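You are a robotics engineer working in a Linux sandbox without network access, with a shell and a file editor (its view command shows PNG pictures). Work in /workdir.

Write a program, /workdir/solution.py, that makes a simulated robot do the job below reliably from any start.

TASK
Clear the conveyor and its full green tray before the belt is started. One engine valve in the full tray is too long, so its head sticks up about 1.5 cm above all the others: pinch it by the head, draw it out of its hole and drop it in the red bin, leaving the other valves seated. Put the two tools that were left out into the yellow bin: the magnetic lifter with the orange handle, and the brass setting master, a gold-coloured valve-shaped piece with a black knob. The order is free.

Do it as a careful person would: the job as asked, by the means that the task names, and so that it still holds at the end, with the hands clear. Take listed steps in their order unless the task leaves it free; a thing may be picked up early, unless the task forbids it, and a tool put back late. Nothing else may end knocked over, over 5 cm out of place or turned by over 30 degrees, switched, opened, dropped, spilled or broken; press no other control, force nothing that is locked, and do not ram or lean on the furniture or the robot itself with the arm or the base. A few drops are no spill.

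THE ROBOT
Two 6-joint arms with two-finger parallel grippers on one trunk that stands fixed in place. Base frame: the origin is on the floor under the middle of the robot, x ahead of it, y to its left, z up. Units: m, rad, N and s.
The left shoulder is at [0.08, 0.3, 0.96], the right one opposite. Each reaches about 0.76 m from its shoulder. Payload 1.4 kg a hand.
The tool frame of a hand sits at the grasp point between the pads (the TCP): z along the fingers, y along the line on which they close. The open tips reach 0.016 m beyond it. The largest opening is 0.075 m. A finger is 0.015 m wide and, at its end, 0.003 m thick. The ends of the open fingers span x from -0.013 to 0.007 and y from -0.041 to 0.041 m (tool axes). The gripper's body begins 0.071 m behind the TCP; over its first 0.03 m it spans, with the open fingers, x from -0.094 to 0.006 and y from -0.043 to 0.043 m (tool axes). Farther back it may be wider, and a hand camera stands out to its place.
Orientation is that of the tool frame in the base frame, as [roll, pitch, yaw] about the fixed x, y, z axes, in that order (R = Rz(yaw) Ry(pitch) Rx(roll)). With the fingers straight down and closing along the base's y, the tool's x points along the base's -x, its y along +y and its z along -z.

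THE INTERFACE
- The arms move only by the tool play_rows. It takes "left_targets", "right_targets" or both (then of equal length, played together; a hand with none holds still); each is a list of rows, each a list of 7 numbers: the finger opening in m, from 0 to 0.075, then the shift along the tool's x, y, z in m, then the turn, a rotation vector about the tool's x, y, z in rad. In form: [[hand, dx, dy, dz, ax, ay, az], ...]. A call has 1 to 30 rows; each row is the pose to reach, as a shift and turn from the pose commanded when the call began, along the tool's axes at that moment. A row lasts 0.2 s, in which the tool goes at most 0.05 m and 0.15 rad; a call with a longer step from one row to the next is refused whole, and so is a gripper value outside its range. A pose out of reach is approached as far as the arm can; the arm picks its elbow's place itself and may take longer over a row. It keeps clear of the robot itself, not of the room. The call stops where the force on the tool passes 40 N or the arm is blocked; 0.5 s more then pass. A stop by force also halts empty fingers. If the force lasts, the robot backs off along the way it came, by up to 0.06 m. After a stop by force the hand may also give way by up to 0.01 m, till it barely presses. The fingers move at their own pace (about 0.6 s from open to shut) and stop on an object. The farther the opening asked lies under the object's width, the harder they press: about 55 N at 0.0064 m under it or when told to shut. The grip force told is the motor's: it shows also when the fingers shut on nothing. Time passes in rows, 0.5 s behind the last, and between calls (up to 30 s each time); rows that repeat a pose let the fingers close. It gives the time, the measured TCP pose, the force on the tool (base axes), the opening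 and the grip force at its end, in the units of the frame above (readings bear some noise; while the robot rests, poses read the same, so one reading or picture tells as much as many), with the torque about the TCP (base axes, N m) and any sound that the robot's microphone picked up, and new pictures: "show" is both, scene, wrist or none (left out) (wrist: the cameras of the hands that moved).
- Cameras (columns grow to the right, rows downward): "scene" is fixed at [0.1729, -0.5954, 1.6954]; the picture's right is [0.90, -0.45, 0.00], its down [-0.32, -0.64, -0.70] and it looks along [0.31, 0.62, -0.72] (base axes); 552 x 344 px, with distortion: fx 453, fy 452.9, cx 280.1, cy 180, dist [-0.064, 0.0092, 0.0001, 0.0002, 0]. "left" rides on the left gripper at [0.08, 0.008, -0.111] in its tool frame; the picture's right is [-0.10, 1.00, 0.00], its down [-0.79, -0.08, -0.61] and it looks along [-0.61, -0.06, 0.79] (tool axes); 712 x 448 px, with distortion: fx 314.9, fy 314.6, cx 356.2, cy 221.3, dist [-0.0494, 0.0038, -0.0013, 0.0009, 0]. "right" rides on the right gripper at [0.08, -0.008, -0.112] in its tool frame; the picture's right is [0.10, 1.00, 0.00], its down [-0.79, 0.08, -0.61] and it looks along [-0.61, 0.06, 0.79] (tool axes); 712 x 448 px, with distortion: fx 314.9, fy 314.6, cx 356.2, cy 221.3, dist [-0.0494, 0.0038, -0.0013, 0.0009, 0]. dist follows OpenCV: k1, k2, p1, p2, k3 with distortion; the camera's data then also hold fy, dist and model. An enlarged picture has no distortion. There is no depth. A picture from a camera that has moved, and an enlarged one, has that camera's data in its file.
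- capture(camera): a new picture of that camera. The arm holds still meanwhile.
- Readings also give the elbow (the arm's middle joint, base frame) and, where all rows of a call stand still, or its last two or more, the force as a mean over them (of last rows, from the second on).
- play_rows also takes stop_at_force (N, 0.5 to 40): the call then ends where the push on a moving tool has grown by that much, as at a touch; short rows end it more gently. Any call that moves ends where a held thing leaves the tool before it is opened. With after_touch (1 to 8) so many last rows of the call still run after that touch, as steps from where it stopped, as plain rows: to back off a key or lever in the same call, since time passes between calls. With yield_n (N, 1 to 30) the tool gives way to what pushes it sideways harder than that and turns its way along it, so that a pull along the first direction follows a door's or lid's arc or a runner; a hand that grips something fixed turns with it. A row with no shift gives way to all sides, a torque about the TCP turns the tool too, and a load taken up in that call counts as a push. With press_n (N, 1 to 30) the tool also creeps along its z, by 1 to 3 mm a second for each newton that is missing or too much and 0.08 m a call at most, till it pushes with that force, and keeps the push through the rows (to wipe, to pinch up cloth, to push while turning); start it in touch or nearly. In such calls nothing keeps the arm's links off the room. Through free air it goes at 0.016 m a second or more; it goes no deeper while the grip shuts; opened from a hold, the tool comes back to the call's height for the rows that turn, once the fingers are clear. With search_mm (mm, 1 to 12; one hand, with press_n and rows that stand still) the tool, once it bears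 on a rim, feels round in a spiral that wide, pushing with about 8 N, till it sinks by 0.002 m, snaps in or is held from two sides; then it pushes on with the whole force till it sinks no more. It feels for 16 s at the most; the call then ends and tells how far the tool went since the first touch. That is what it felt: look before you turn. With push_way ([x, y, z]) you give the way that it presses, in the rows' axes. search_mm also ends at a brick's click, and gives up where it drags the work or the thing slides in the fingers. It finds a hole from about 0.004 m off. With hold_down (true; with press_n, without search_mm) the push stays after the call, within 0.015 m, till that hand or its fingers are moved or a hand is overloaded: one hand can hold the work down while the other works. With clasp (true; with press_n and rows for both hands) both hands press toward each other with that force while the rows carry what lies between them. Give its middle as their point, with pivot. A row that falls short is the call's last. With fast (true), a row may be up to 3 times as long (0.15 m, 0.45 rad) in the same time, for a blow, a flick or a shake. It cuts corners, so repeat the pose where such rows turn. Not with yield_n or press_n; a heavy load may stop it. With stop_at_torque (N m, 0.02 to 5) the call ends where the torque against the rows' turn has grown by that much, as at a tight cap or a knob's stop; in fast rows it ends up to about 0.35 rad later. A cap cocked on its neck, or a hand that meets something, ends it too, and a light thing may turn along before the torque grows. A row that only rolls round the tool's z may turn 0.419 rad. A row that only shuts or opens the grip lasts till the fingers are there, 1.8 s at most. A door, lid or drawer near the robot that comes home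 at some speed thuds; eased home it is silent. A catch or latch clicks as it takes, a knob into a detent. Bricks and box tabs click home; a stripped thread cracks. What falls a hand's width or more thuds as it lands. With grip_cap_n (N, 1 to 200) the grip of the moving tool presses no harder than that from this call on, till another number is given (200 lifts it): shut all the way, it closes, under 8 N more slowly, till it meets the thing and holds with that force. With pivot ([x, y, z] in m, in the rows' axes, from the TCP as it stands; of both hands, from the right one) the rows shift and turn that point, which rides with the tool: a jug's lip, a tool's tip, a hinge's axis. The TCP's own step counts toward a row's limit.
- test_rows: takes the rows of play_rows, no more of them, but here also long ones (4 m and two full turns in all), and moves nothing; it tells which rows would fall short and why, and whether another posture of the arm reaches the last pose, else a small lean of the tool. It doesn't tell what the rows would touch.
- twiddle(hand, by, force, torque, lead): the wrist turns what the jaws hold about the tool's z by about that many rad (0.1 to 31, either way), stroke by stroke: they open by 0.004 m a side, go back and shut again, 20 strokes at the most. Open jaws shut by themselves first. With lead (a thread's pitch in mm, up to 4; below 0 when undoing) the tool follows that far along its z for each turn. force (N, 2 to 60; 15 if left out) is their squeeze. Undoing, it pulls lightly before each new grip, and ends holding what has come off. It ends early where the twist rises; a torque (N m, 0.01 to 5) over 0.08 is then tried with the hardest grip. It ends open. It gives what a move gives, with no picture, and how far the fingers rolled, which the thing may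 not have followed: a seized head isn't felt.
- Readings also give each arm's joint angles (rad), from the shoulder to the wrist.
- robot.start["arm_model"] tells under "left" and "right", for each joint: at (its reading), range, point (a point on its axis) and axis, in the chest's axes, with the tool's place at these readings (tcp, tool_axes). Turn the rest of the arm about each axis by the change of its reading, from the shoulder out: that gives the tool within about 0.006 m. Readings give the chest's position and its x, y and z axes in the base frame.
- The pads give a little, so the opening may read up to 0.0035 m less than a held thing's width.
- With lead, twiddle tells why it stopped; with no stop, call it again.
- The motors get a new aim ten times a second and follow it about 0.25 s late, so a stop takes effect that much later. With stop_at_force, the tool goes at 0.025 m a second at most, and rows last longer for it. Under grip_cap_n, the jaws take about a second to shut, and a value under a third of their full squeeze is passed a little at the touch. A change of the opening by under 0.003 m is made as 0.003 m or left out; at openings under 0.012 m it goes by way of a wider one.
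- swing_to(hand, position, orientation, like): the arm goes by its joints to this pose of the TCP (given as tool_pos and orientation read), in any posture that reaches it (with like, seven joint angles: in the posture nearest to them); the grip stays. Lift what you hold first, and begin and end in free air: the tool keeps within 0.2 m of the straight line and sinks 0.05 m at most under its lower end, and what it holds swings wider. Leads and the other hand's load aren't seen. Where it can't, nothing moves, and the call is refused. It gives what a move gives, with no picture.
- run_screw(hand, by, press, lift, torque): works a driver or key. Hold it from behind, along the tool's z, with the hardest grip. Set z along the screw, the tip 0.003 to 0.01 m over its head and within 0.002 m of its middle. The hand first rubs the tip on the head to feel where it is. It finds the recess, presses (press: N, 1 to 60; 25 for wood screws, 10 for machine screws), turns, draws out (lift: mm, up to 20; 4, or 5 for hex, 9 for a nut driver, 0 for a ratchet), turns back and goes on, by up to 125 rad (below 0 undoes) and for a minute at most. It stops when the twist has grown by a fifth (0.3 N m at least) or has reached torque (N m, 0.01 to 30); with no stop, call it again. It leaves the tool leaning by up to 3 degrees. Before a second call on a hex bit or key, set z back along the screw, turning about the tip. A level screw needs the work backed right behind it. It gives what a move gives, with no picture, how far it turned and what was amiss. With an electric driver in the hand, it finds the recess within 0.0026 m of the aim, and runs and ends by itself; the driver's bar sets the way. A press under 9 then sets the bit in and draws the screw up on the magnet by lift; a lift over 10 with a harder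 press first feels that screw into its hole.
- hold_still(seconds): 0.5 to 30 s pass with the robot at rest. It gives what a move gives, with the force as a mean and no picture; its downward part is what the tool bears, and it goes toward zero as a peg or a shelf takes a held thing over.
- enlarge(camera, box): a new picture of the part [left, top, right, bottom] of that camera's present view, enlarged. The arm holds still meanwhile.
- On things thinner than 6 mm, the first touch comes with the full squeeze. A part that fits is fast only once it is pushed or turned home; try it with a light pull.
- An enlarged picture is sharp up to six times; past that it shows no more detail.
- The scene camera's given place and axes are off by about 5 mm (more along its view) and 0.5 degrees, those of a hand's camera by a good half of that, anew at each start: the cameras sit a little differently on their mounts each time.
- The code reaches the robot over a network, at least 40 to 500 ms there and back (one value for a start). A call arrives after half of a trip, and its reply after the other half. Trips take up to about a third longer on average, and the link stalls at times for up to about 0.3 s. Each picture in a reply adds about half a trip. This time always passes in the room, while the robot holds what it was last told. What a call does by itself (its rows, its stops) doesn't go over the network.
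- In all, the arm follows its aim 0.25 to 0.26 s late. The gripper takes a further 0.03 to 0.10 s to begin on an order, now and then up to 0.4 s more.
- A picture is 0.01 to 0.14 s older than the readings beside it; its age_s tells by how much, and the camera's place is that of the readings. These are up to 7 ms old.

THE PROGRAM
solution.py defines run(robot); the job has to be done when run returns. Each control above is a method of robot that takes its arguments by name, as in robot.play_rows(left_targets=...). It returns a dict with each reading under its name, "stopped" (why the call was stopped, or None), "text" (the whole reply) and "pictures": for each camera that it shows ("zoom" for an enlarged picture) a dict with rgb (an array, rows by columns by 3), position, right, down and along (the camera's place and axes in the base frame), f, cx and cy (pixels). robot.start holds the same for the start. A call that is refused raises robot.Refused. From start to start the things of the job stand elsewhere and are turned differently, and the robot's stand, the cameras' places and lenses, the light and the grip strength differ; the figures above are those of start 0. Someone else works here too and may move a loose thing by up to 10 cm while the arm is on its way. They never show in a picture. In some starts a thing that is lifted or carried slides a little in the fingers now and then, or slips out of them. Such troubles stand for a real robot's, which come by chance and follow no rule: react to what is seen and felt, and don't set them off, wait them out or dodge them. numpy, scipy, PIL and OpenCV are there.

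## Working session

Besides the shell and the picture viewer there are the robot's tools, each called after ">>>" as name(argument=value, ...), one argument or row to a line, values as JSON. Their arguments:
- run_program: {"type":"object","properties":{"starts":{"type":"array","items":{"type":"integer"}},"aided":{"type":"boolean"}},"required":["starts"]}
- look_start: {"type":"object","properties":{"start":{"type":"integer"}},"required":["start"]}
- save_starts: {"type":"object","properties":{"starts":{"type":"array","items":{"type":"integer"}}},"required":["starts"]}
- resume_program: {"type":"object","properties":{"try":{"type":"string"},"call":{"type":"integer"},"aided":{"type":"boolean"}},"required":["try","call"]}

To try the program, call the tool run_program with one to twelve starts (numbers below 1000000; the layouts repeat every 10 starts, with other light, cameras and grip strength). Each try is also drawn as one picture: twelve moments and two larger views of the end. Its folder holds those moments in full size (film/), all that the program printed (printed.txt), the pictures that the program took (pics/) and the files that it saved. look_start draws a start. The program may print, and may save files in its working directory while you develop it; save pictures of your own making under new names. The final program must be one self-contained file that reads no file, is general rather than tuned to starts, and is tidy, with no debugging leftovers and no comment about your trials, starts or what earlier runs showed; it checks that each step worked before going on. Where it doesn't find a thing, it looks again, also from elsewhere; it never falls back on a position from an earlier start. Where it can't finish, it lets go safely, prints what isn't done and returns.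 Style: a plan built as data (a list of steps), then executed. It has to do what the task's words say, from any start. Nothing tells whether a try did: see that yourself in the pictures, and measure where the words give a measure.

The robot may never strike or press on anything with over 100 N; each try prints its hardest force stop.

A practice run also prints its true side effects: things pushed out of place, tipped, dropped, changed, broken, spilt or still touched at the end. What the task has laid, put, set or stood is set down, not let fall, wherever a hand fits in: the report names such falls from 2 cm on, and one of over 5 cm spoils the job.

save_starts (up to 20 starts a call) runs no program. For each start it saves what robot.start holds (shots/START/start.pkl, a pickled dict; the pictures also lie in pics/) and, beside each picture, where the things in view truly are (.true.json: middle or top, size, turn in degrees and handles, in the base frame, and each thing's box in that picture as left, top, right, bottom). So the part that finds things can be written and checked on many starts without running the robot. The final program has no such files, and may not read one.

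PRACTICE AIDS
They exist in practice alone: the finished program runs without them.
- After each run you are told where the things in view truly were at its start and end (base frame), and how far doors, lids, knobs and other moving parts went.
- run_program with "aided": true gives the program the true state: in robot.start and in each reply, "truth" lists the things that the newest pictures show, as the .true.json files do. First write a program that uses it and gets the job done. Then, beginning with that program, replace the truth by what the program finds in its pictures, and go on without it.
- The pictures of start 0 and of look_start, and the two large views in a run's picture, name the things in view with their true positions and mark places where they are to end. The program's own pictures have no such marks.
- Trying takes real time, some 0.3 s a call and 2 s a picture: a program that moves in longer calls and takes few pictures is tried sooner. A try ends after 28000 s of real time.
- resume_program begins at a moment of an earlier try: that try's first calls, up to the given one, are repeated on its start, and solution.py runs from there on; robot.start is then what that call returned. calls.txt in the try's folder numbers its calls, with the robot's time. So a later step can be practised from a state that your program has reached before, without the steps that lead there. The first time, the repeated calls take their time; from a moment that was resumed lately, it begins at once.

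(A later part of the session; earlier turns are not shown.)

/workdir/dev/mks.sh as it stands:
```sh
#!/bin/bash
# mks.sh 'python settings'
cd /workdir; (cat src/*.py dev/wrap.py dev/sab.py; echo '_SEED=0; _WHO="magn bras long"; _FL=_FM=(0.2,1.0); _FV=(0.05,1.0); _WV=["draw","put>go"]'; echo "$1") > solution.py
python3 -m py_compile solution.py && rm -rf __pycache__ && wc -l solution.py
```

```bash
cd /workdir; cat src/c_arm.py src/d_cell.py
```

```text
# ---------------------------------------------------------------- the robot

class Arm:
    """Kinematics of one arm, for whole batches of poses."""

    def __init__(self, start, side):
        model, chest = start["arm_model"][side], np.array(start["chest axes"])
        self.used = np.linalg.norm(model["axis"], axis=1) > 0.5
        self.rest, self.limits, points, axes = (np.array(model[key])[self.used]
                                                for key in ("at", "range", "point", "axis"))
        self.points, self.axes = points @ chest + start["chest position"], unit(axes @ chest)
        self.tcp = model["tcp"] @ chest + start["chest position"]
        self.tool = Rotation.from_matrix((model["tool_axes"] @ chest).T).as_matrix()
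        self.wrist = self.points[5] + dot(self.points[4] - self.points[5], self.axes[5]) * self.axes[5]
        self.upper_arm, self.forearm = self.points[2] - self.points[1], self.points[3] - self.points[2]
        self.bend = angle_about(self.axes[1], self.upper_arm, self.forearm)
        self.limits += np.outer([0.07, 0.07, 0.07, 0.19, 0.19, 0.12], [1, -1])   # the wrist's readings err most
        self.limits[2, 0] = self.rest[2] - self.bend + 0.45      # the elbow never goes quite straight

    def forward(self, joints, count=6):
        """The TCP and tool axes; with a smaller count, a point on the joint that follows so many."""
        R, t = np.eye(3), np.zeros(3)
        for k in range(count):
            step = turn(self.axes[k], joints[..., k] - self.rest[k])
            R, t = R @ step, t + apply(R, self.points[k] - apply(step, self.points[k]))
        return t + apply(R, self.tcp if count == 6 else self.points[count]), R @ self.tool

    def solve(self, p, R, least_elbow=-np.inf):
        """Joints for a pose, elbow up. Out of reach, the elbow's angle falls below its limit or stops at the least."""
        swivel, pitch, _, _, tilt, roll = self.axes
        turned = R @ self.tool.T
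        wrist = p + apply(turned, self.wrist - self.tcp) - self.points[0]
        first = angle_about(swivel, self.wrist - self.points[0], wrist)
        back = turn(swivel, -first)
        turned, wrist = back @ turned, apply(back, wrist) + self.points[0]
        pointing, square = apply(turned, roll), angle_about(tilt, pitch, roll)
        fifth = np.sign(square) * np.arccos(np.clip(dot(pointing, pitch), -1, 1)) - square
        pitched = angle_about(pitch, apply(turn(tilt, fifth), roll), pointing)
        sixth = angle_about(roll, tilt, apply(inverse(turn(pitch, pitched) @ turn(tilt, fifth)) @ turned, tilt))
        span = wrist - apply(turn(pitch, pitched), self.wrist - self.points[3]) - self.points[1]
        a, b = np.linalg.norm([self.upper_arm, self.forearm], axis=1)
        cosine = (dot(span, span) - a * a - b * b) / (2 * a * b)
        third = np.arccos(np.clip(cosine, -1, 1)) - np.maximum(cosine - 1, 0) - self.bend
        third = np.maximum(third, least_elbow - self.rest[2])
        second = angle_about(pitch, self.upper_arm + apply(turn(pitch, third), self.forearm), span)
        return self.rest + np.stack([first, second, third, pitched - second - third, fifth, sixth], -1)

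    def strain(self, joints):
        """By how much the joints pass their working range."""
        return np.abs(joints - np.clip(joints, *self.limits.T)).sum(-1)

    def raised(self, joints, height):
        """Joints that lift the tool by about the height, as nearly straight up as the arm can."""
        p, R = self.forward(joints)
        low, high = np.minimum(self.limits[:, 0], joints), np.maximum(self.limits[:, 1], joints)
        return np.clip(self.solve(p + height * UP, R, low[..., 2]), low, high)


@dataclass
class Load:
    """A rod in the fingers: its middle and axis in tool axes, and the opening that holds it."""
    rod: Rod
    middle: np.ndarray
    axis: np.ndarray
    width: float


class Hand:
    """An arm with its gripper and camera. Its poses are true ones: the readings, corrected."""

    def __init__(self, robot, side):
        self.robot, self.side, self.reading = robot, side, robot.start
        self.arm = Arm(robot.start, side)
        self.home = np.clip(self.joints, *self.arm.limits.T)
        self.asked, self.load = WIDE_OPEN, None
        self.lost = {}                # rod: where it slipped out of the fingers
        self.offsets, self.shift, self.calibrated = np.zeros(6), np.zeros(3), False
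        p, R = self.read("tool_pos"), Rotation.from_euler("xyz", self.read("orientation")).as_matrix()
        camera = View(robot.start["pictures"][side])
        self.camera = camera.placed((camera.position - p) @ R, R.T @ camera.axes)

    def read(self, name):
        return np.array(self.reading[f"{self.side}_{name}"])

    @property
    def joints(self):
        return self.read("joint angles")[self.arm.used]

    @property
    def opening(self):
        return float(self.read("opening"))

    def pose(self, joints=None, count=6):
        p, R = self.arm.forward((self.joints if joints is None else joints) + self.offsets, count)
        return p + self.shift, R

    def solve(self, p, R):
        return self.arm.solve(p - self.shift, R) - self.offsets

    def balls(self, joints, opening, load=None):
        """Centres and radii of balls that stand for the forearm, the hand and its load."""
        p, R = self.pose(joints)
        groups = [(finger, np.zeros(finger.shape[-2])) for finger in finger_points(opening)] + [hand_balls()]
        if load:
            groups.append(load.rod.balls(load.middle, load.axis))
        groups = [(p[..., None, :] + points @ inverse(R), radii) for points, radii in groups]
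        groups.append((np.linspace(self.pose(joints, 2)[0], self.pose(joints, 3)[0], 5, axis=-2), np.full(5, 0.04)))
        return np.concatenate([points for points, _ in groups], -2), np.concatenate([radii for _, radii in groups])

    def play(self, steps, **options):
        """Play shifts and turns; a stop or a lost load is a setback."""
        rows = [[self.asked, *map(float, step)] for step in steps]
        try:
            self.reading = self.robot.play_rows(**{f"{self.side}_targets": rows}, **options)
        except self.robot.Refused as refusal:
            raise Setback(f"the {self.side} arm refused a move: {refusal}")
        if self.load and self.opening < max(0.001, self.load.width - 0.012):
            rod, self.load = self.load.rod, None
            self.lost[rod] = self.pose()[0]
            raise Setback(f"the {rod.name} slipped out of the fingers")
        if self.reading["stopped"]:
            raise Setback(self.reading["stopped"])

    def follow(self, path, step=0.03):
        """Go through rows of joints. Rows are taken from the measured pose, so any lag is made up."""
        rows = []
        for a, b in zip([self.joints, *path], path):
            p, R = self.arm.forward(np.linspace(a, b, 11))
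            shifts, turns = np.diff(p, axis=0), rotation_vector(inverse(R[:-1]) @ R[1:])
            effort = max(np.linalg.norm(shifts, axis=1).max() / step, np.linalg.norm(turns, axis=1).max() / 0.1)
            rows += list(np.linspace(a, b, 2 + int(10 * effort))[1:])
        for part in np.array_split(rows, 1 + len(rows) // 26):
            (p0, R0), (p, R) = self.arm.forward(self.joints), self.arm.forward(part)
            self.play(np.c_[(p - p0) @ R0, rotation_vector(R0.T @ R)])
            if np.linalg.norm(self.arm.forward(self.joints)[0] - p[-1]) > 0.04:
                raise Setback(f"the {self.side} arm fell short of its aim")

    def distance(self, first, second):
        """How far the fingers move between two sets of joints."""
        (p, R), (q, Q) = self.pose(first), self.pose(second)
        return max(np.linalg.norm(p - q), 0.1 * np.linalg.norm(rotation_vector(R.T @ Q)))

    def settle(self, goal, within=0.002):
        """Go to near joints, then nudge on against their friction till the tool is there."""
        self.follow([goal], step=0.01)
        pushed = np.zeros(6)
        for _ in range(5):
            if self.distance(self.joints, goal) < within:
                return
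            nudge = 0.7 * (goal - self.joints)
            if np.linalg.norm(self.pose(goal + pushed + nudge)[0] - self.pose(goal)[0]) > 0.016:
                self.follow([self.joints - pushed])       # it bears on something: take the push back
                break
            pushed += nudge
            self.follow([self.joints + nudge])
        if np.linalg.norm(self.pose(goal)[0] - self.pose()[0]) > within + 0.011:
            raise Setback(f"something is in the {self.side} hand's way")

    def grip(self, opening):
        self.asked = float(np.clip(opening, 0, WIDE_OPEN))
        self.play(np.zeros((3, 6)))

    def mounted(self, view, joints=None):
        """The view, placed where the camera is at those joints."""
        p, R = self.pose(joints)
        return view.placed(p + R @ self.camera.position, R @ self.camera.axes)

    def look(self):
        self.play(np.zeros((1, 6)), show="wrist")
        view = View(self.reading["pictures"][self.side]).placed(self.camera.position, self.camera.axes)
        body = combinations([-0.094, 0.006], np.linspace(-0.05, 0.05, 5), [-0.068, -0.1])
        return self.mounted(view.without(view.silhouette([*finger_points(self.opening), body]), 5))

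    def check_load(self, view):
        """Fit the load between the fingers anew, since it may have slid."""
        load, flat = self.load, turn([1, 0, 0], -np.pi / 2)       # lays the plane between the pads level
        held = rod_pose(flat @ load.middle, flat @ load.axis)
        pinch = flat @ (load.middle + dot(HEAD_PINCH - load.middle, load.axis) * load.axis) * [1, 1, 0]

        def doubt(poses):
            astray = np.cross(pinch - poses[:, :3], direction(poses[:, 3], poses[:, 4])) / 0.004
            return 0.02 * dot(astray, astray) + 0.02 * (poses[:, 4] / 0.1) ** 2 + 0.025 * change(poses, held)

        view = view.placed(flat @ self.camera.position, flat @ self.camera.axes)
        pose, fit = fit_rod(view, load.rod, held, (0.012, 0.012, 0.003, 0.25, 0.05), doubt)
        if fit > 0.38:
            load.middle, load.axis = pose[:3] @ flat, direction(*pose[3:]) @ flat

    def release(self, opening):
        self.load = None
        self.grip(opening)

    def home_error(self):
        return self.pose(self.home)[0] - self.arm.forward(self.home)[0]

    def fit_offsets(self, sightings, tray):
        """Fit the joints' offsets to (joints, view, lattice as that view has it) sightings; gives the misfit."""
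        def misfit(x, count):
            self.offsets, self.shift = x[:6], x[6:]
            errors = [x[:6] / np.radians([0.5, 0.6, 0.6, 4, 4, 4]),
                      self.home_error() / [0.03, 0.03, 0.008]]
            for joints, view, lattice in sightings[:count]:
                expected, spin = self.mounted(view, joints), turn(UP, tray.yaw - lattice.yaw)
                hole = expected.position + spin @ (lattice.origin - view.position)
                errors += [(hole - tray.nearest(hole)) / 0.0015,
                           rotation_vector(spin @ view.axes @ expected.axes.T) / 0.005]
            return np.concatenate(errors)

        x = np.zeros(9)
        for count in range(1, len(sightings) + 1):
            x = least_squares(misfit, x, args=[count], x_scale=0.01).x
        return np.sqrt(np.mean(misfit(x, len(sightings))[9:] ** 2))


# ---------------------------------------------------------------- the conveyor, and poses that keep clear of it

def box_distance(points, box, half, top, hollow=False):
    """Distance to an upright block that stands at (x, y, yaw); if hollow, to the walls of such a bin."""
    beyond, above = np.abs(to_local(points, box, box[2])) - half, points[..., 2] - top
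    side = np.linalg.norm(np.maximum(beyond, 0), axis=-1) + np.minimum(beyond.max(-1), 0)
    if hollow:
        side = np.abs(side - 0.1 * np.minimum(above, 0))
    return np.hypot(np.maximum(side, 0), np.maximum(above, 0)) + np.minimum(np.maximum(side, above), 0)


def bin_corners(pose):
    """Eight points round the bin's rim, then eight round its base."""
    signs = np.round(direction(np.arange(8) * np.pi / 4))
    corners = np.vstack([signs * [*BIN_RIM, 0] + BIN_RIM_Z * UP, signs * [*BIN_BASE, 0] + BELT_Z * UP])
    return apply(turn(UP, pose[2]), corners) + pose[[0, 1, 3]]


def rod_corners(rod, pose):
    widest = max(part.radius for part in rod.parts)
    box = combinations([-1, 1], [-1, 1], [-0.7, 0.7]) * [rod.length / 2, widest, widest]
    return pose[:3] + box @ frame(direction(*pose[3:]), UP).T


def apart(rod, first, second):
    """How far apart the rod's ends are in two poses."""
    swing = rod.length / 2 * (direction(*first[3:]) - direction(*second[3:]))
    return max(np.linalg.norm(first[:3] - second[:3] + side * swing) for side in (-1, 1))


class Cell:
    """What is known of the conveyor. All cameras are brought to agree on where the tray is."""

    def __init__(self, lattice, corner):
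        self.lattice = lattice
        self.corner = corner          # the tray's outermost hole, by the robot and the bins
        self.bins = {}                # colour: (x, y, yaw, how much higher it stood to the last camera)
        self.lying = {}               # rod: (x, y, z, yaw, slope)
        self.mirages = []             # (rod, pose) sightings that a closer look did not bear out

    @property
    def tray(self):
        return np.r_[self.point(*HEADS_SPAN / [2, -2])[:2], self.lattice.yaw]

    def point(self, across, along, z=HEADS_Z):
        """A place given from the corner."""
        return np.r_[(self.corner + turn(UP, self.lattice.yaw) @ [across, along, 0])[:2], z]

    @property
    def belt(self):
        """The corners of the conveyor's free stretch, between its rails."""
        return np.array([self.point(across, along, BELT_Z) for across in (-0.01, 0.36) for along in (0.02, 0.72)])

    @property
    def tray_corners(self):
        return np.array([self.point(*place) for place in combinations([0, 1], [0, -1]) * HEADS_SPAN])

    @property
    def holes(self):
        holes = self.corner + combinations(*[np.arange(-20, 21)] * 2) @ self.lattice.steps
        return holes[self.has_hole(holes)]

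    def holder(self, rod):
        """The colour of the bin that the rod lies in, if any."""
        if rod in self.lying and self.lying[rod][2] < BIN_RIM_Z - 0.01:
            centres, _ = rod.balls(self.lying[rod][:3], direction(*self.lying[rod][3:]))
            return next((colour for colour, pose in self.bins.items()
                         if box_distance(centres, pose, BIN_RIM, np.inf).max() < 0.008), None)

    def resting_places(self, view, rod):
        """Where the rod may rest: the view of that place alone, its corners, its height, and whether flat."""
        others = [rod_corners(other, pose) for other, pose in self.lying.items() if other is not rod]
        view = view.without(view.silhouette(others), 1)
        bins = [bin_corners(pose) for pose in self.bins.values()]
        yield view.without(view.silhouette(bins), 6), self.belt, BELT_Z, True
        for corners, pose in zip(bins, self.bins.values()):
            yield view.without(1 - view.silhouette([corners[:8]]), 6), corners[8:], BIN_FLOOR_Z + pose[3], True
        rims = [corners[[k - 1, k]] for corners in bins for k in range(1, 8)] + [corners[[7, 0]] for corners in bins]
        yield view.without(view.silhouette(rims), 3), self.belt, BELT_Z, False
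        top = rod is VALVE and self.tray_top(view)
        if top:
            yield top, self.tray_corners, HEADS_Z - 0.002, False

    def tray_top(self, view):
        """The view of the tray's top alone and without its pattern, or None."""
        locked = lock_on_heads(view, self.lattice)
        if locked:
            sight = view.on_plane(np.dstack(np.meshgrid(*map(np.arange, view.size))), HEADS_Z)
            view = view.without(np.uint8(~self.has_hole(sight)), 0)
            view.rgb = unpatterned(view.placed(locked[0].position, locked[0].axes), self.lattice)
            return view

    def unrest(self, rod, poses, support):
        """Per pose: how deep the rod would be in other things, or how far one of its halves from resting on any."""
        centres, radii = rod.balls(poses[:, None, :3], direction(poses[:, 3], poses[:, 4])[:, None])
        gaps = np.minimum(self.clearance(centres, support, ignore=self.lying), centres[..., 2] - support) - radii
        return np.abs([half.min(1) for half in np.array_split(gaps, 2, axis=1)]).max(0)

    def sightings(self, view, rod, likely):
        """For each resting place: the rod's best pose there, and how well it shows."""
        for part, corners, support, flat in self.resting_places(view, rod):
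            def doubt(poses):
                elsewhere = 1 if likely is None else np.linalg.norm(poses[:, :2] - likely[:2], axis=1) > 0.06
                refuted = sum(np.linalg.norm(poses[:, :2] - pose[:2], axis=1) < 0.035
                              for other, pose in self.mirages if other is rod)
                return (0.08 * elsewhere + 0.1 * refuted + 0.05 * (not flat)
                        + 0.3 * ramp(mark_evidence(part, rod, poses), 0.6, 0.1)
                        + 0.3 * ramp(self.unrest(rod, poses, support), 0.003, 0.012))

            if flat:
                seeds = rod_seeds(part, rod, corners, support + rod.rest_height, [rod.rest_slope])
            else:
                stances = [(support + 0.006 + rod.length / 2 * np.sin(s), [-s, s]) for s in (0.15, 0.35, 0.55, 0.75)]
                seeds = np.vstack([rod_seeds(part, rod, corners, *stance)
                                   for stance in stances + [(BIN_RIM_Z + 0.006, [0])]])
                seeds = seeds[np.argsort(self.unrest(rod, seeds, support))[:6000]]
            yield fit_rod(part, rod, seeds, (0.004, 0.004, 0.003 * (not flat), 0.08, 0.06 * (not flat)), doubt)

    def has_hole(self, points):
        return (np.abs(to_local(points, self.tray, self.tray[2])) < HEADS_SPAN / 2 + 0.01).all(-1)

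    def miscount(self, views, likely=0.0):
        """The shift by whole holes, rather near the likely one, that makes the views' heads fill the tray best."""
        shifts, votes = combinations(np.arange(-3, 4), np.arange(-3, 4)) @ self.lattice.steps, 0
        for view in views:
            holes = self.lattice.in_view(view, 20)
            filled = head_middles(view, holes)[1] - 1.0 * (view.sample(view.green, holes) > 0.25) - 0.1
            votes = votes + self.has_hole(holes + shifts[:, None]) @ filled
        return shifts[(votes - dot(shifts - likely, shifts - likely) / 0.02 ** 2).argmax()]

    def clearance(self, points, support=0.0, ignore=()):
        """Distance to the nearest thing that rises above the support."""
        yaw = self.lattice.yaw
        blocks = [(np.r_[self.point(HEADS_SPAN[0] / 2 + place, 0)[:2], yaw], (half, 2.0), top)
                  for place, half, top in STRIPS]
        trays = self.point(HEADS_SPAN[0] / 2, TRAY_HALF[1] - HEADS_SPAN[1] / 2 - 1)
        blocks.append((np.r_[trays[:2], yaw], (TRAY_HALF[0], 1.0), HEADS_Z + 0.001))
        blocks += [(pose[[0, 1, 3]], (rod.length / 2, 0.009), pose[2] + 0.010)
                   for rod, pose in self.lying.items() if rod not in ignore]
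        distances = [box_distance(points, *block) for block in blocks if block[2] > support + 0.004]
        distances += [box_distance(points, pose, BIN_RIM, BIN_RIM_Z + pose[3], hollow=True)
                      for pose in self.bins.values()]
        return np.min(distances + ([] if support else [points[..., 2] - BELT_Z]), 0)

    def gap(self, hand, joints, opening, load=None, **options):
        points, radii = hand.balls(joints, opening, load)
        return (self.clearance(points, **options) - radii).min(-1)

    def trouble(self, hand, joints, opening, margin, heights=(0.0,), load=None, **options):
        """A cost for poses that are out of reach, or too near things there or on the way up from there."""
        gaps = [self.gap(hand, hand.arm.raised(joints, height), opening, load, **options) for height in heights]
        gap = np.min(gaps, 0)
        return (100 * hand.arm.strain(joints) + 3 * ramp(gap, margin + 0.02, margin) ** 2
                + 1000 * np.maximum(margin - gap, 0) + 20 * ramp(gap, 0.004, 0.002))


WAY_UP = (0.0, 0.015, 0.035, 0.06)
POSTURES = combinations(np.radians(np.arange(-90, 91, 30)), np.radians([5, 20, 35, 50, 65]),
                        np.radians(np.arange(-150, 151, 30)))      # heading, lean, spin


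def plan_route(cell, hand, goal):
    """Joints to pass through: up as far as is needed, across, and down to the goal."""
    def route(heights):
        return [hand.arm.raised(hand.joints, heights[0]), hand.arm.raised(goal, heights[1]), goal]

    opening, best = max(hand.opening, hand.asked), (-1, None)
    for heights in sorted(combinations(*[[0, 0.04, 0.08, 0.13, 0.2]] * 2), key=sum):
        corners = route(heights)
        gap = cell.gap(hand, np.linspace(*corners[:2], 30), opening, hand.load).min()
        if gap > (0.02 if hand.calibrated else 0.05):
            return corners
        best = max(best, (gap, corners), key=lambda option: option[0])
    if best[0] < 0.01:
        raise Setback(f"the {hand.side} arm has no clear way")
    return best[1]


def plan_look(cell, hand, target, distance, roll=None):
    """Joints from which the hand's camera sees the target from above, and clear of the fingers."""
    ray = hand.camera.axes @ unit(np.array([0, -0.4, 1]))

    def joints_for(rows):
        R = leaning(*rows[:, :3].T)
        return hand.solve(target - apply(R, hand.camera.position + rows[:, 3:] * ray), R)

    def cost(rows):
        joints = joints_for(rows)
        twist = 0.1 * (joints[:, 5] - hand.joints[5]) ** 2 if roll is None else 20 * (joints[:, 5] - roll) ** 2
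        return (cell.trouble(hand, joints, WIDE_OPEN, 0.025 if hand.calibrated else 0.06) + twist
                + 6 * (1 + apply(leaning(*rows[:, :3].T), ray)[:, 2]) + ((rows[:, 3] - distance) / 0.06) ** 2)

    row, worth = search(cost, np.c_[POSTURES, np.full(len(POSTURES), distance)], [0.3, 0.2, 0.3, 0.04], batch=120)
    if worth > 15:
        raise Setback(f"the {hand.side} hand cannot get a view")
    return joints_for(row[None])[0]


def grasp_pose(rod, pose, rows):
    """The tool's pose for rows of (place along the rod, depth, pitch, roll, side, opening)."""
    axis = direction(pose[3], pose[4])
    along = np.sign(rows[..., 4:5]) * axis
    R = turn(axis, rows[..., 3]) @ frame(along, -UP) @ turn([0, 1, 0], rows[..., 2])
    pinch = pose[:3] + (rows[..., :1] - rod.length / 2) * axis
    return pinch + 0.001 * R[..., 0] - rows[..., 1:2] * R[..., 2], R


def plan_grasp(cell, hand, rod, side):
    """How to take a lying rod (see grasp_pose) with the camera on the given side, and the cost of that."""
    pose = cell.lying[rod]
    centres, sizes = rod.balls(pose[:3], direction(*pose[3:]))
    support = max((centres[:, 2] - sizes).min(), HEADS_Z * cell.has_hole(pose))
    low = [rod.grip_span[0], 0.002, -0.7, -1.0, side, rod.grip_width + 0.012]
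    high = [rod.grip_span[2], 0.0125, 0.7, 1.0, side, rod.grip_width + 0.030]

    def cost(rows):
        rows = np.clip(rows, low, high)
        joints = hand.solve(*grasp_pose(rod, pose, rows))
        points, radii = hand.balls(joints, rows[:, 5])
        sunk = np.maximum(support + 0.001 - (points[..., 2] - radii).min(1), 0)
        unusual = (rows - [rod.grip_span[1], 0.003, 0, 0, side, high[5]]) / [0.015, 0.004, 0.3, 0.5, 1, 0.012]
        shut = cell.gap(hand, joints, rod.grip_width, support=support, ignore=[rod])
        return (cell.trouble(hand, joints, rows[:, 5], 0.007, WAY_UP, support=support, ignore=[rod])
                + 20 * ramp(shut, 0.004, 0.002) + 2000 * sunk + dot(unusual, unusual))

    seeds = combinations(rod.grip_span, [0.009], np.linspace(-0.6, 0.6, 5), np.linspace(-0.9, 0.9, 9), [side],
                         [low[5], high[5]])
    row, worth = search(cost, seeds, [0.008, 0.002, 0.2, 0.2, 0, 0.008], batch=100)
    return np.clip(row, low, high), worth


def release_pose(load, place, rows):
    """The tool's pose for rows of the load's (yaw, slope, roll, place along and across, height) at a place."""
    R = frame(direction(place[2] + rows[..., 0], rows[..., 1]), UP) @ turn([1, 0, 0], rows[..., 2])
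    R = R @ frame(load.axis, np.array([0, 1, 0])).T
    centres, radii = load.rod.balls(load.middle, load.axis)
    lowest = ((centres @ inverse(R))[..., 2] - radii).min(-1)
    flat = apply(turn(UP, place[2])[:2, :2], rows[..., 3:5]) + place[:2] - apply(R, load.middle)[..., :2]
    height = BIN_FLOOR_Z + place[3] + 0.4 * load.rod.easy_fall + np.abs(rows[..., 5]) - lowest
    return np.concatenate([flat, height[..., None]], -1), R


def plan_release(cell, hand, load, place, roll, like=None):
    """How to lay the load down at a bin's place (see release_pose), and the cost of that."""
    opening, floor = load.width + LET_GO, BIN_FLOOR_Z + place[3]
    ends = load.rod.balls(load.middle, load.axis)[0][[0, -1]]
    spread = np.array([0.2, 0.15, 0.2, 0.012, 0.015, 0.006])

    def cost(rows):
        p, R = release_pose(load, place, rows)
        joints, carried = hand.solve(p, R), p[:, None] + ends @ inverse(R)
        points, sizes = hand.balls(joints, opening)
        sunk = np.maximum(floor + 0.005 - (points[..., 2] - sizes).min(1), 0)
        lower, higher = np.take_along_axis(carried, np.argsort(carried[..., 2:], 1), 1).swapaxes(0, 1)
        landed = np.stack([lower, lower + (load.rod.length - 0.004) * unit((higher - lower) * [1, 1, 0])])
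        outside = np.maximum(box_distance(landed, place, BIN_BASE - 0.011, 2.0), 0).max(0)
        detour = 0.3 * (joints[:, 5] - roll) ** 2 + (0 if like is None else (((rows - like) / spread) ** 2).sum(1))
        return (cell.trouble(hand, joints, opening, 0.007, WAY_UP, load, support=BELT_Z) + 1000 * (sunk + outside)
                + ((higher[:, 2] - floor - 0.012) / load.rod.easy_fall) ** 2 + detour)

    seeds = combinations(np.add.outer([0, np.pi], [-0.6, -0.2, 0.2, 0.6]).ravel(), [-0.3, 0, 0.3, 0.6, 0.9],
                         np.arange(-np.pi, np.pi, 0.3), [0], [-0.01, 0.01], [0])
    seeds = seeds[release_pose(load, place, seeds)[1][:, 2, 2] < -0.5]
    return search(cost, seeds if like is None else np.vstack([seeds, like]), spread, rounds=12, batch=120)


def plan_draw(cell, hand, head):
    """The tool's pose that pinches the head, upright enough and in reach all the way up."""
    def tool_pose(rows):
        R = leaning(*rows.T)
        return head - apply(R, HEAD_PINCH), R

    def cost(rows):
        p, R = tool_pose(rows)
        off_row = (rows[:, 0] - cell.tray[2] + np.pi / 4) % (np.pi / 2) - np.pi / 4
        return (cell.trouble(hand, hand.solve(p, R), HEAD_OPENING, 0.01, support=HEADS_Z)
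                + 100 * hand.arm.strain(hand.solve(p + DRAW * UP, R))
                + (off_row / 0.2) ** 2 + ((rows[:, 1] - 0.45) / 0.3) ** 2)

    row, worth = search(cost, np.unique(POSTURES[:, :2], axis=0), [0.15, 0.15], batch=60)
    if worth > 10:
        raise Setback("the long valve is out of reach")
    p, R = tool_pose(row[None])
    return p[0], R[0]
```

```bash
cd /workdir; cat src/e_job.py; cat dev/ed.py dev/lib.py dev/v.py dev/calls.py
```

```text
# ---------------------------------------------------------------- the steps

# Places on the tray to look at, from its corner, and the wrist's roll for each.
TRAY_OUTLOOKS = [(0.12, -0.22, 0.0), (0.12, -0.10, -0.9), (0.25, -0.10, 0.0), (0.12, -0.35, 0.9), (0.25, -0.35, 0.0),
                 (0.00, -0.22, 0.0)]
BELT_OUTLOOKS = np.array([(0.24, 0.18), (0.10, 0.15), (0.10, 0.36), (0.26, 0.36), (0.24, 0.55), (0.10, 0.55)])
CLEAR, FAINT = 0.40, 0.15             # how well a rod has to show to count as seen, and to be worth a better look


class Job:
    def __init__(self, robot):
        self.robot = robot
        self.hands = {side: Hand(robot, side) for side in ("left", "right")}
        self.scene = View(robot.start["pictures"]["scene"])
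        self.cell = None
        self.doubtful = set(BIN_COLOURS)   # bins whose place is not sure
        self.leads = {}               # thing: where to look for it next
        self.random = np.random.default_rng(0)
        self.hole = None              # the one that the long valve was drawn from

    def go(self, hand, joints):
        hand.follow(plan_route(self.cell, hand, joints))

    def look_at(self, hand, target, distance=0.27, roll=None):
        self.go(hand, plan_look(self.cell, hand, target, distance, roll))
        return hand.look()

    def zoom(self, points):
        """An enlarged scene picture of the points."""
        pixels = np.clip(self.scene.project(points), 0, self.scene.size)
        box = [*map(int, pixels.min(0)), *map(int, pixels.max(0))]
        try:
            return View(self.robot.enlarge(camera="scene", box=box)["pictures"]["zoom"])
        except self.robot.Refused:
            return View(self.robot.capture(camera="scene")["pictures"]["scene"])

    def outlooks(self, hand, thing):
        """Views round the first lead to the thing and then all over the belt; before each, of the latest lead."""
        places = [self.cell.point(*place + self.random.uniform(-0.03, 0.03, 2)) for place in BELT_OUTLOOKS]
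        if thing in self.leads:
            places[:0] = self.leads[thing][:3] + 0.06 * direction(self.random.uniform(0, 7) + np.arange(3) * 2.1)
        for place in places:
            for target in [self.leads.pop(thing), place] if thing in self.leads else [place]:
                height = HEADS_Z if self.cell.has_hole(target) else BELT_Z + 0.02
                try:
                    joints = plan_look(self.cell, hand, np.r_[target[:2], height], 0.3)
                except Setback:
                    continue
                self.go(hand, joints)
                yield hand.look()

    def tray_views(self):
        """Views of what is green, from the scene camera and then from the hands."""
        grid = flat_grid((0.25, -0.7), (0.85, 0.4), HEADS_Z, 0.005)
        green = np.nan_to_num(self.scene.sample(self.scene.green, grid)) > 0.25
        labels = ndimage.label(ndimage.binary_opening(ndimage.binary_closing(green, iterations=4), iterations=4))[0]
        if labels.any():
            tray = grid[labels == np.bincount(labels[labels > 0]).argmax()]
            for stretch in (0.4, 0.25, 0.6):
                yield self.zoom(tray[tray[:, 1] > tray[:, 1].max() - stretch])
        for hand in self.hands.values():
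            yield hand.look()

    def find_tray(self):
        for view in self.tray_views():
            found = discover_lattice(view)
            locked = found and lock_on_heads(*found)
            if locked:
                lattice = found[1]
                places = np.sort(to_local(locked[1], lattice.origin, lattice.yaw), 0)
                corner = lattice.origin + turn(UP, lattice.yaw) @ [places[1, 0], places[-2, 1], 0]
                self.cell = Cell(lattice, lattice.nearest(corner))
                self.cell.corner -= self.cell.miscount([locked[0]])
                return
        raise Setback("no tray of valves is in sight")

    def calibrate(self, side):
        hand, cell = self.hands[side], self.cell
        inner = HEADS_SPAN / 2 - 0.1
        nearest = np.clip(to_local(hand.arm.points[0], cell.tray, cell.tray[2]), -inner, inner)
        target = cell.point(*(nearest + HEADS_SPAN / [2, -2]))
        shots, sightings = [], []
        for roll in (0, 0.9, -0.9, 0.45, -0.45, 1.3, -1.3):
            view = self.look_at(hand, target, roll=roll)
            shots.append((view.placed(hand.camera.position, hand.camera.axes), hand.opening))
            found = discover_lattice(view)
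            locked = found and lock_on_heads(*found)
            if locked:
                sightings.append((hand.joints, locked[0], found[1]))
                hand.fit_offsets(sightings, cell.lattice)
            if len(sightings) == 3:
                break
        hand.camera = hand.camera.placed(hand.camera.position + camera_offset(shots), hand.camera.axes)
        if len(sightings) < 2 or hand.fit_offsets(sightings, cell.lattice) > 3:
            raise Setback(f"the {side} hand's pictures of the tray do not agree")
        views = [hand.mounted(view, joints) for joints, view, _ in sightings]
        if any(other.calibrated for other in self.hands.values()):
            hand.shift = hand.shift + cell.miscount(views, -hand.home_error())
        else:
            cell.corner -= cell.miscount(views, -hand.home_error())
        hand.calibrated = True

    def spot_bins(self, view):
        """Bring the bins up to date from the view. One that has gone from its place becomes doubtful."""
        bins = self.cell.bins
        for colour, shade in BIN_COLOURS.items():
            pose, fit = fit_bin(view, shade, self.cell.belt, bins.get(colour))
            if fit > 0.5:
                bins[colour] = pose
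                self.doubtful.discard(colour)
            elif colour in bins and np.linalg.norm(pose[:2] - bins[colour][:2]) > 0.025:
                self.doubtful.add(colour)

    def find_bins(self, hand):
        self.spot_bins(self.zoom(self.cell.belt))
        self.doubtful = set(BIN_COLOURS)
        if self.cell.bins:
            self.leads["bins"] = np.mean([*self.cell.bins.values()], 0)
        for view in self.outlooks(hand, "bins"):
            self.spot_bins(view)
            if not self.doubtful:
                return
        raise Setback(f"the {min(self.doubtful)} bin is not in sight")

    def spot_rod(self, view, rod, likely=None):
        """Bring the rod's place up to date from the view; tells whether it shows."""
        pose, fit = max(self.cell.sightings(view, rod, likely), key=lambda option: option[1])
        if fit > CLEAR:
            self.cell.lying[rod] = pose
            self.leads.pop(rod, None)
        elif fit > FAINT:
            self.leads[rod] = pose
        return fit > CLEAR

    def spot_tools(self, view, besides=None):
        """Bring the tools that are still out up to date from the view."""
        for tool in TOOLS:
            if tool is not besides and not self.cell.holder(tool):
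                self.spot_rod(view, tool, self.cell.lying.get(tool))

    def find_rod(self, hand, rod):
        likely = self.leads[rod] = self.cell.lying.pop(rod, hand.lost.get(rod, self.leads.get(rod, hand.pose()[0])))
        for view in self.outlooks(hand, rod):
            self.spot_bins(view)
            found = self.spot_rod(view, rod, likely)
            self.spot_tools(view, besides=rod)
            if found:
                return
        raise Setback(f"the {rod.name} is not in sight")

    def survey(self, side):
        view = self.zoom(self.cell.belt)
        self.spot_bins(view)
        self.spot_tools(view)
        self.find_bins(self.hands[side])

    def pick(self, hand, rod, colour):
        cell, options = self.cell, []
        for side in (-1, 1):
            row, worth = plan_grasp(cell, hand, rod, side)
            p, R = grasp_pose(rod, cell.lying[rod], row)
            load = Load(rod, (cell.lying[rod][:3] - p) @ R, direction(*cell.lying[rod][3:]) @ R, rod.grip_width)
            later = plan_release(cell, hand, load, cell.bins[colour], hand.solve(p, R)[5])[1]
            options.append((worth + later - side, worth, row))
        _, worth, row = min(options, key=lambda option: option[0])
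        if worth > 20:
            raise Setback(f"the {rod.name} lies where the fingers cannot take it")
        hand.grip(row[5])
        for height in (0.07, 0.025, 0.0):
            pose = cell.lying[rod]
            joints = hand.arm.raised(hand.solve(*grasp_pose(rod, pose, row)), height)
            if height > 0.05:
                self.go(hand, joints)
            hand.settle(joints, 0.002 + height / 10)
            view = hand.look()
            view = cell.has_hole(pose) and cell.tray_top(view) or view
            new, fit = fit_rod(view, rod, pose, (0.008, 0.008, 0, 0.08, 0), lambda new: 0.04 * change(new, pose))
            if fit < 0.28:
                cell.mirages.append((rod, cell.lying.pop(rod)))
            if fit < 0.28 or apart(rod, new, pose) > 0.008 + height / 7:
                raise Setback(f"the {rod.name} is no longer where it was seen")
            cell.lying[rod] = new
        self.take(hand, rod, cell.lying[rod], rod.grip_width)
        hand.follow([hand.arm.raised(hand.joints, 0.095)], step=0.015)
        hand.check_load(hand.look())

    def take(self, hand, rod, pose, width):
        opening = hand.asked
        hand.grip(0)
        if not max(0.001, width - 0.006) < hand.opening < width + 0.005:
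            hand.grip(opening)
            raise Setback(f"the fingers missed the {rod.name}")
        p, R = hand.pose()
        hand.load = Load(rod, (pose[:3] - p) @ R * [1, 0, 1], unit(direction(*pose[3:]) @ R * [1, 0, 1]), hand.opening)
        self.cell.lying.pop(rod, None)
        hand.lost.pop(rod, None)

    def lay_down(self, hand, place):
        """Let the load go at the place, and take the hand up."""
        load = hand.load
        p, R = hand.pose()
        pose = rod_pose(p + R @ load.middle, R @ load.axis)
        pose[[2, 4]] = BIN_FLOOR_Z + place[3] + load.rod.rest_height, load.rod.rest_slope
        self.cell.lying[load.rod] = pose
        hand.release(load.width + LET_GO)
        hand.follow([hand.arm.raised(hand.joints, 0.085)], step=0.015)

    def put(self, hand, colour):
        cell, load, row = self.cell, hand.load, None

        def aim():
            return hand.solve(*release_pose(load, cell.bins[colour], row))

        def steady(joints, within):
            """Whether a new look leaves the aim where it was."""
            view = hand.look()
            self.spot_bins(view)
            if colour in self.doubtful:
                raise Setback(f"the {colour} bin is no longer where it was seen")
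            if hand.pose()[0][2] > hand.pose(joints)[0][2] + 0.05:
                hand.check_load(view)
            return hand.distance(aim(), joints) < within

        for _ in range(4):
            row, _ = plan_release(cell, hand, load, cell.bins[colour], hand.joints[5], row)
            joints = aim()
            self.go(hand, hand.arm.raised(joints, 0.08))
            hand.settle(hand.arm.raised(joints, 0.08), 0.005)
            if steady(joints, 0.008):
                joints = aim()
                hand.settle(joints, 0.003)
                if steady(joints, 0.02):
                    return self.lay_down(hand, cell.bins[colour])
                self.back_off()
        raise Setback(f"the hand finds no steady place over the {colour} bin")

    def set_down(self, hand):
        """Lay whatever the hand still holds on a free part of the belt."""
        if hand.load:
            spots = np.array([self.cell.point(0.15, along, BIN_FLOOR_Z) for along in np.arange(0.1, 0.6, 0.03)])
            room = self.cell.clearance(spots, BELT_Z) - 0.1 * np.abs(spots[:, 1] - hand.arm.points[0, 1])
            place = np.r_[spots[room.argmax(), :2], self.cell.lattice.yaw + np.pi / 2, BELT_Z - BIN_FLOOR_Z]
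            row, _ = plan_release(self.cell, hand, hand.load, place, hand.joints[5])
            joints = hand.solve(*release_pose(hand.load, place, row))
            self.go(hand, hand.arm.raised(joints, 0.08))
            hand.settle(joints, 0.003)
            self.lay_down(hand, place)

    def stow(self, side, rod, colour):
        hand = self.hands[side]
        if hand.load and hand.load.rod is not rod:
            self.set_down(hand)
        if self.doubtful:
            self.find_bins(hand)
        if not hand.load:
            self.find_rod(hand, rod)
            fell = rod in TOOLS and rod in hand.lost      # a tool is to be set down, wherever it landed
            if self.cell.holder(rod) == colour and not fell:
                return
            self.pick(hand, rod, colour)
        self.put(hand, colour)
        self.find_rod(hand, rod)
        if self.cell.holder(rod) != colour:
            raise Setback(f"the {rod.name} did not end in the {colour} bin")

    def find_long_valve(self, hand, holes):
        """The one of the holes whose head is seen to stand out from two places, if any."""
        votes = np.zeros(len(holes))
        for across, along, roll in TRAY_OUTLOOKS:
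            view = self.look_at(hand, self.cell.point(across, along), 0.24, roll)
            locked = lock_on_heads(view, self.cell.lattice)
            if locked:
                votes += standing_out(locked[0], holes)
            if votes.max() >= 2:
                break
        return holes[votes.argmax()] if votes.max() >= 1 else None

    def draw(self, hand, hole):
        head = hole + LEAST_RISE * UP
        p, R = plan_draw(self.cell, hand, head)
        hand.grip(HEAD_OPENING)
        self.go(hand, hand.solve(p + 0.05 * UP, R))
        for height in (0.05, 0.02, 0.0):
            hand.settle(hand.solve(p + height * UP, R), 0.0015 + height / 10)
            view = hand.look()
            locked = lock_on_heads(view, self.cell.lattice)
            if locked:
                p = view.position + view.axes @ locked[0].axes.T @ (head - locked[0].position) - R @ HEAD_PINCH
        if np.linalg.norm(hand.pose()[0] - p) > 0.002:
            hand.settle(hand.solve(p, R), 0.0015)
        middle = p + R @ HEAD_PINCH - (VALVE.length / 2 - 0.001) * UP
        self.take(hand, VALVE, rod_pose(middle, UP), 2 * HEAD_RADIUS)
        self.hole = hole
        try:
            for low, high in ((0, 0.03), (0.03, 0.06), (0.06, DRAW)):
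                hand.follow([hand.solve(p + height * UP, R) for height in np.arange(high, low + 0.001, -0.005)[::-1]])
        except Setback:
            hand.release(HEAD_OPENING)    # the valve slides back into its hole
            raise
        hand.follow([hand.arm.raised(hand.joints, 0.03)], step=0.01)

    def reject(self, side, colour):
        hand = self.hands[side]
        if not hand.load:
            hole = self.find_long_valve(hand, self.cell.holes if self.hole is None else self.hole[None])
            if hole is not None:
                self.draw(hand, hole)
            elif self.hole is None:
                raise Setback("no valve is seen to stand out")
        self.stow(side, VALVE, colour)

    def back_off(self):
        """Take any hand that is down among the things straight up."""
        for hand in self.hands.values():
            lowest = hand.balls(hand.joints, hand.opening, hand.load)[0][:, 2].min()
            if lowest < BIN_RIM_Z + 0.02:
                hand.follow([hand.arm.raised(hand.joints, BIN_RIM_Z + 0.03 - lowest)], step=0.015)

    def park(self, side):
        hand = self.hands[side]
        self.set_down(hand)
        self.go(hand, hand.home)


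Step = namedtuple("Step", "aim action arguments needs", defaults=[(), ()])
PLAN = [
    Step("find the tray", Job.find_tray),
    Step("calibrate the left hand", Job.calibrate, ["left"], ["find the tray"]),
    Step("find the bins", Job.survey, ["left"], ["find the tray"]),
    Step("put the lifter into the yellow bin", Job.stow, ["left", LIFTER, "yellow"], ["calibrate the left hand"]),
    Step("put the master into the yellow bin", Job.stow, ["left", MASTER, "yellow"], ["calibrate the left hand"]),
    Step("take the left hand away", Job.park, ["left"], ["find the tray"]),
    Step("calibrate the right hand", Job.calibrate, ["right"], ["find the tray"]),
    Step("drop the long valve into the red bin", Job.reject, ["right", "red"], ["calibrate the right hand"]),
    Step("take the right hand away", Job.park, ["right"], ["find the tray"]),
]
ATTEMPTS = 6


def attempt(job, step):
    """Carry out a step, again after each setback; tells whether it got done."""
    for count in range(ATTEMPTS):
        try:
            if count:
                job.back_off()
            step.action(job, *step.arguments)
            return True
        except Setback as setback:
            print(f"{step.aim}: {setback}")
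    return False


def run(robot):
    job, undone = Job(robot), []
    for step in PLAN:
        if set(step.needs) & set(undone) or not attempt(job, step):
            undone.append(step.aim)
    print("not done: " + "; ".join(undone) if undone else "all done")
def edit(path, *pairs):
    s=open(path).read()
    for a,b in pairs:
        if isinstance(a,tuple):
            i=s.index(a[0]); j=s.index(a[1],i) if a[1] else len(s); s=s[:i]+b+s[j:]
        else:
            assert s.count(a)==1,(path,a,s.count(a)); s=s.replace(a,b)
    open(path,'w').write(s)
import glob, json, pickle, os, sys, time
_src=''.join(open(f).read() for f in sorted(glob.glob('/workdir/src/*.py')))
open('/workdir/dev/_sol.py','w').write(_src)
from _sol import *
import _sol
np.set_printoptions(precision=3,suppress=True,linewidth=190)
def load(path):
    d=json.load(open(path.replace('.png','.json'))); d['rgb']=cv2.imread(path)[...,::-1]; return View(d)
def truth(s):
    T={}
    for c in ('scene','left','right'):
        for t in json.load(open(f'/workdir/shots/{s%10}/pics/000_{c}.true.json'))['things']: T[t['name']]=t
    return T
def show(v,gamma=0.7): return np.ascontiguousarray(((v.rgb/255.)**gamma*255).astype(np.uint8)[...,::-1])
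def poly(im,v,P,col): cv2.polylines(im,[(v.project(np.asarray(P))*16).astype(np.int32)],False,col,1,cv2.LINE_AA,4)
def draw_rod(im,v,rod,pose,col=(255,0,255)):
    m,a=pose[:3],direction(pose[3],pose[4]); l=unit(np.cross(a,m-v.position))
    pts=[(s-rod.length/2,r) for s0,s1,r0,_,t in rod.parts for s,r in ((s0,0.003 if t else r0),(s0+t,r0),(s1,r0))]
    poly(im,v,[m+a*s+l*r for s,r in pts]+[m+a*s-l*r for s,r in pts[::-1]]+[m+a*pts[0][0]+l*pts[0][1]],col)
def draw_bin(im,v,pose,col=(255,255,0)):
    for h,z in ((BIN_RIM,BIN_RIM_Z),(BIN_BASE,BELT_Z)):
        c=np.array([[1,1],[1,-1],[-1,-1],[-1,1],[1,1]])*h; P=np.c_[c,np.zeros(5)]@turn(UP,pose[2]).T+[pose[0],pose[1],z+(pose[3] if len(pose)>3 else 0)]
        poly(im,v,np.concatenate([np.linspace(a,b,8) for a,b in zip(P,P[1:])]),col)
def tile(ims,cols=2,out='/tmp/m.png',scale=1):
    H=max(i.shape[0] for i in ims); W=max(i.shape[1] for i in ims); M=np.zeros((H*((len(ims)+cols-1)//cols),W*cols,3),np.uint8)
    for k,i in enumerate(ims): M[(k//cols)*H:(k//cols)*H+i.shape[0],(k%cols)*W:(k%cols)*W+i.shape[1]]=i
    cv2.imwrite(out,M if scale==1 else cv2.resize(M,None,fx=scale,fy=scale,interpolation=cv2.INTER_AREA))
def unpack(d):
    v=View.__new__(View); v.rgb=cv2.imdecode(d['png'],1).astype(np.float32); v.size=np.array(v.rgb.shape[1::-1])
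    v.blind=np.unpackbits(d['blind'])[:v.size.prod()].reshape(v.rgb.shape[:2])
    for k in ('position','axes','focal','centre','dist'): setattr(v,k,d[k])
    return v
def runlog(name): return pickle.load(open(glob.glob(f'/workdir/runs/{name}*/log.pkl')[0],'rb'))
RODS={r.name:r for r in (LIFTER,MASTER,VALVE)}
def overlay(d,gamma=0.7,marks=True):
    v=unpack(d['view']); im=show(v,gamma)
    if marks and d['cell']:
        for p in d['cell']['bins'].values(): draw_bin(im,v,p)
        for n,p in d['cell']['lying'].items(): draw_rod(im,v,RODS[n],p)
        if d.get('load'):
            n,m,a=d['load']; p,R=d['pose']; a=R@a; draw_rod(im,v,RODS[n],np.r_[p+R@m,np.arctan2(a[1],a[0]),np.arcsin(a[2])],(0,255,0))
        cv2.drawContours(im,cv2.findContours(v.blind.copy(),cv2.RETR_LIST,cv2.CHAIN_APPROX_NONE)[0],-1,(90,60,0),1)
    return im
def restore(name,k):
    """hand and cell as at view k of a logged run"""
    import re
    L=runlog(name); d=L['views'][k]; st=pickle.load(open(f"/workdir/shots/{int(name.split('start')[1])%10}/start.pkl",'rb'))
    class R: start=st
    h=Hand(R,d['side']); h.calibrated=True
    h.reading=[c[4] for c in L['calls'] if c[0]==d['n']][0]
    txt=[l for l in open(glob.glob(f'/workdir/runs/{name}*/dbg.txt')[0]) if 'offsets' in l and int(l[1:4])<=d['n']][-1]
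    h.offsets=np.radians(np.array(re.findall(r'offsets \[([^\]]*)\]',txt)[0].split(),float))
    h.shift=d['pose'][0]-h.arm.forward(d['joints']+h.offsets)[0]
    h.camera=h.camera.placed(*d['camera']); h.asked=h.opening
    if d.get('load'): h.load=Load(RODS[d['load'][0]],d['load'][1],d['load'][2],h.opening)
    c=d['cell']; cell=Cell(Lattice(c['origin'],c['yaw']),c['corner']); cell.bins=dict(c['bins']); cell.lying={RODS[n]:p for n,p in c['lying'].items()}
    return h,cell,unpack(d['view']),d
from lib import *
a=sys.argv[1:]; kw=dict(cols=2,scale=1,gamma=0.7,marks=1)
while '=' in a[0]: k,v=a.pop(0).split('='); kw[k]=float(v)
ims=[]
for x in a:
    if not x.isdigit() or x[0]=='0' and len(x)==3: L=runlog(x); name=x; continue
    d=L['views'][int(x)]; im=overlay(d,kw['gamma'],kw['marks']); cv2.putText(im,f"{name} {x} {d['where']}",(4,im.shape[0]-6),0,0.5,(0,255,255),1,cv2.LINE_AA); ims.append(im)
tile(ims,int(kw['cols']),scale=kw['scale'])
from lib import *
L=runlog(sys.argv[1]); a,b=int(sys.argv[2]),int(sys.argv[3])
for n,where,h,k,o in L['calls']:
    if a<=n<=b:
        rows=np.array(k[h+'_targets']); print(n,where,len(rows),'last',rows[-1],'\n   pos',o[h+'_tool_pos'],'F',o[h+'_contact_force'],'J',o[h+'_joint angles'],o['stopped'])
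        if len(sys.argv)>4: print(o['text'][:600])
```

```bash
cd /workdir; dev/mks.sh ''; cp -r src /tmp/src_bak4
```

```text
1541 solution.py
```

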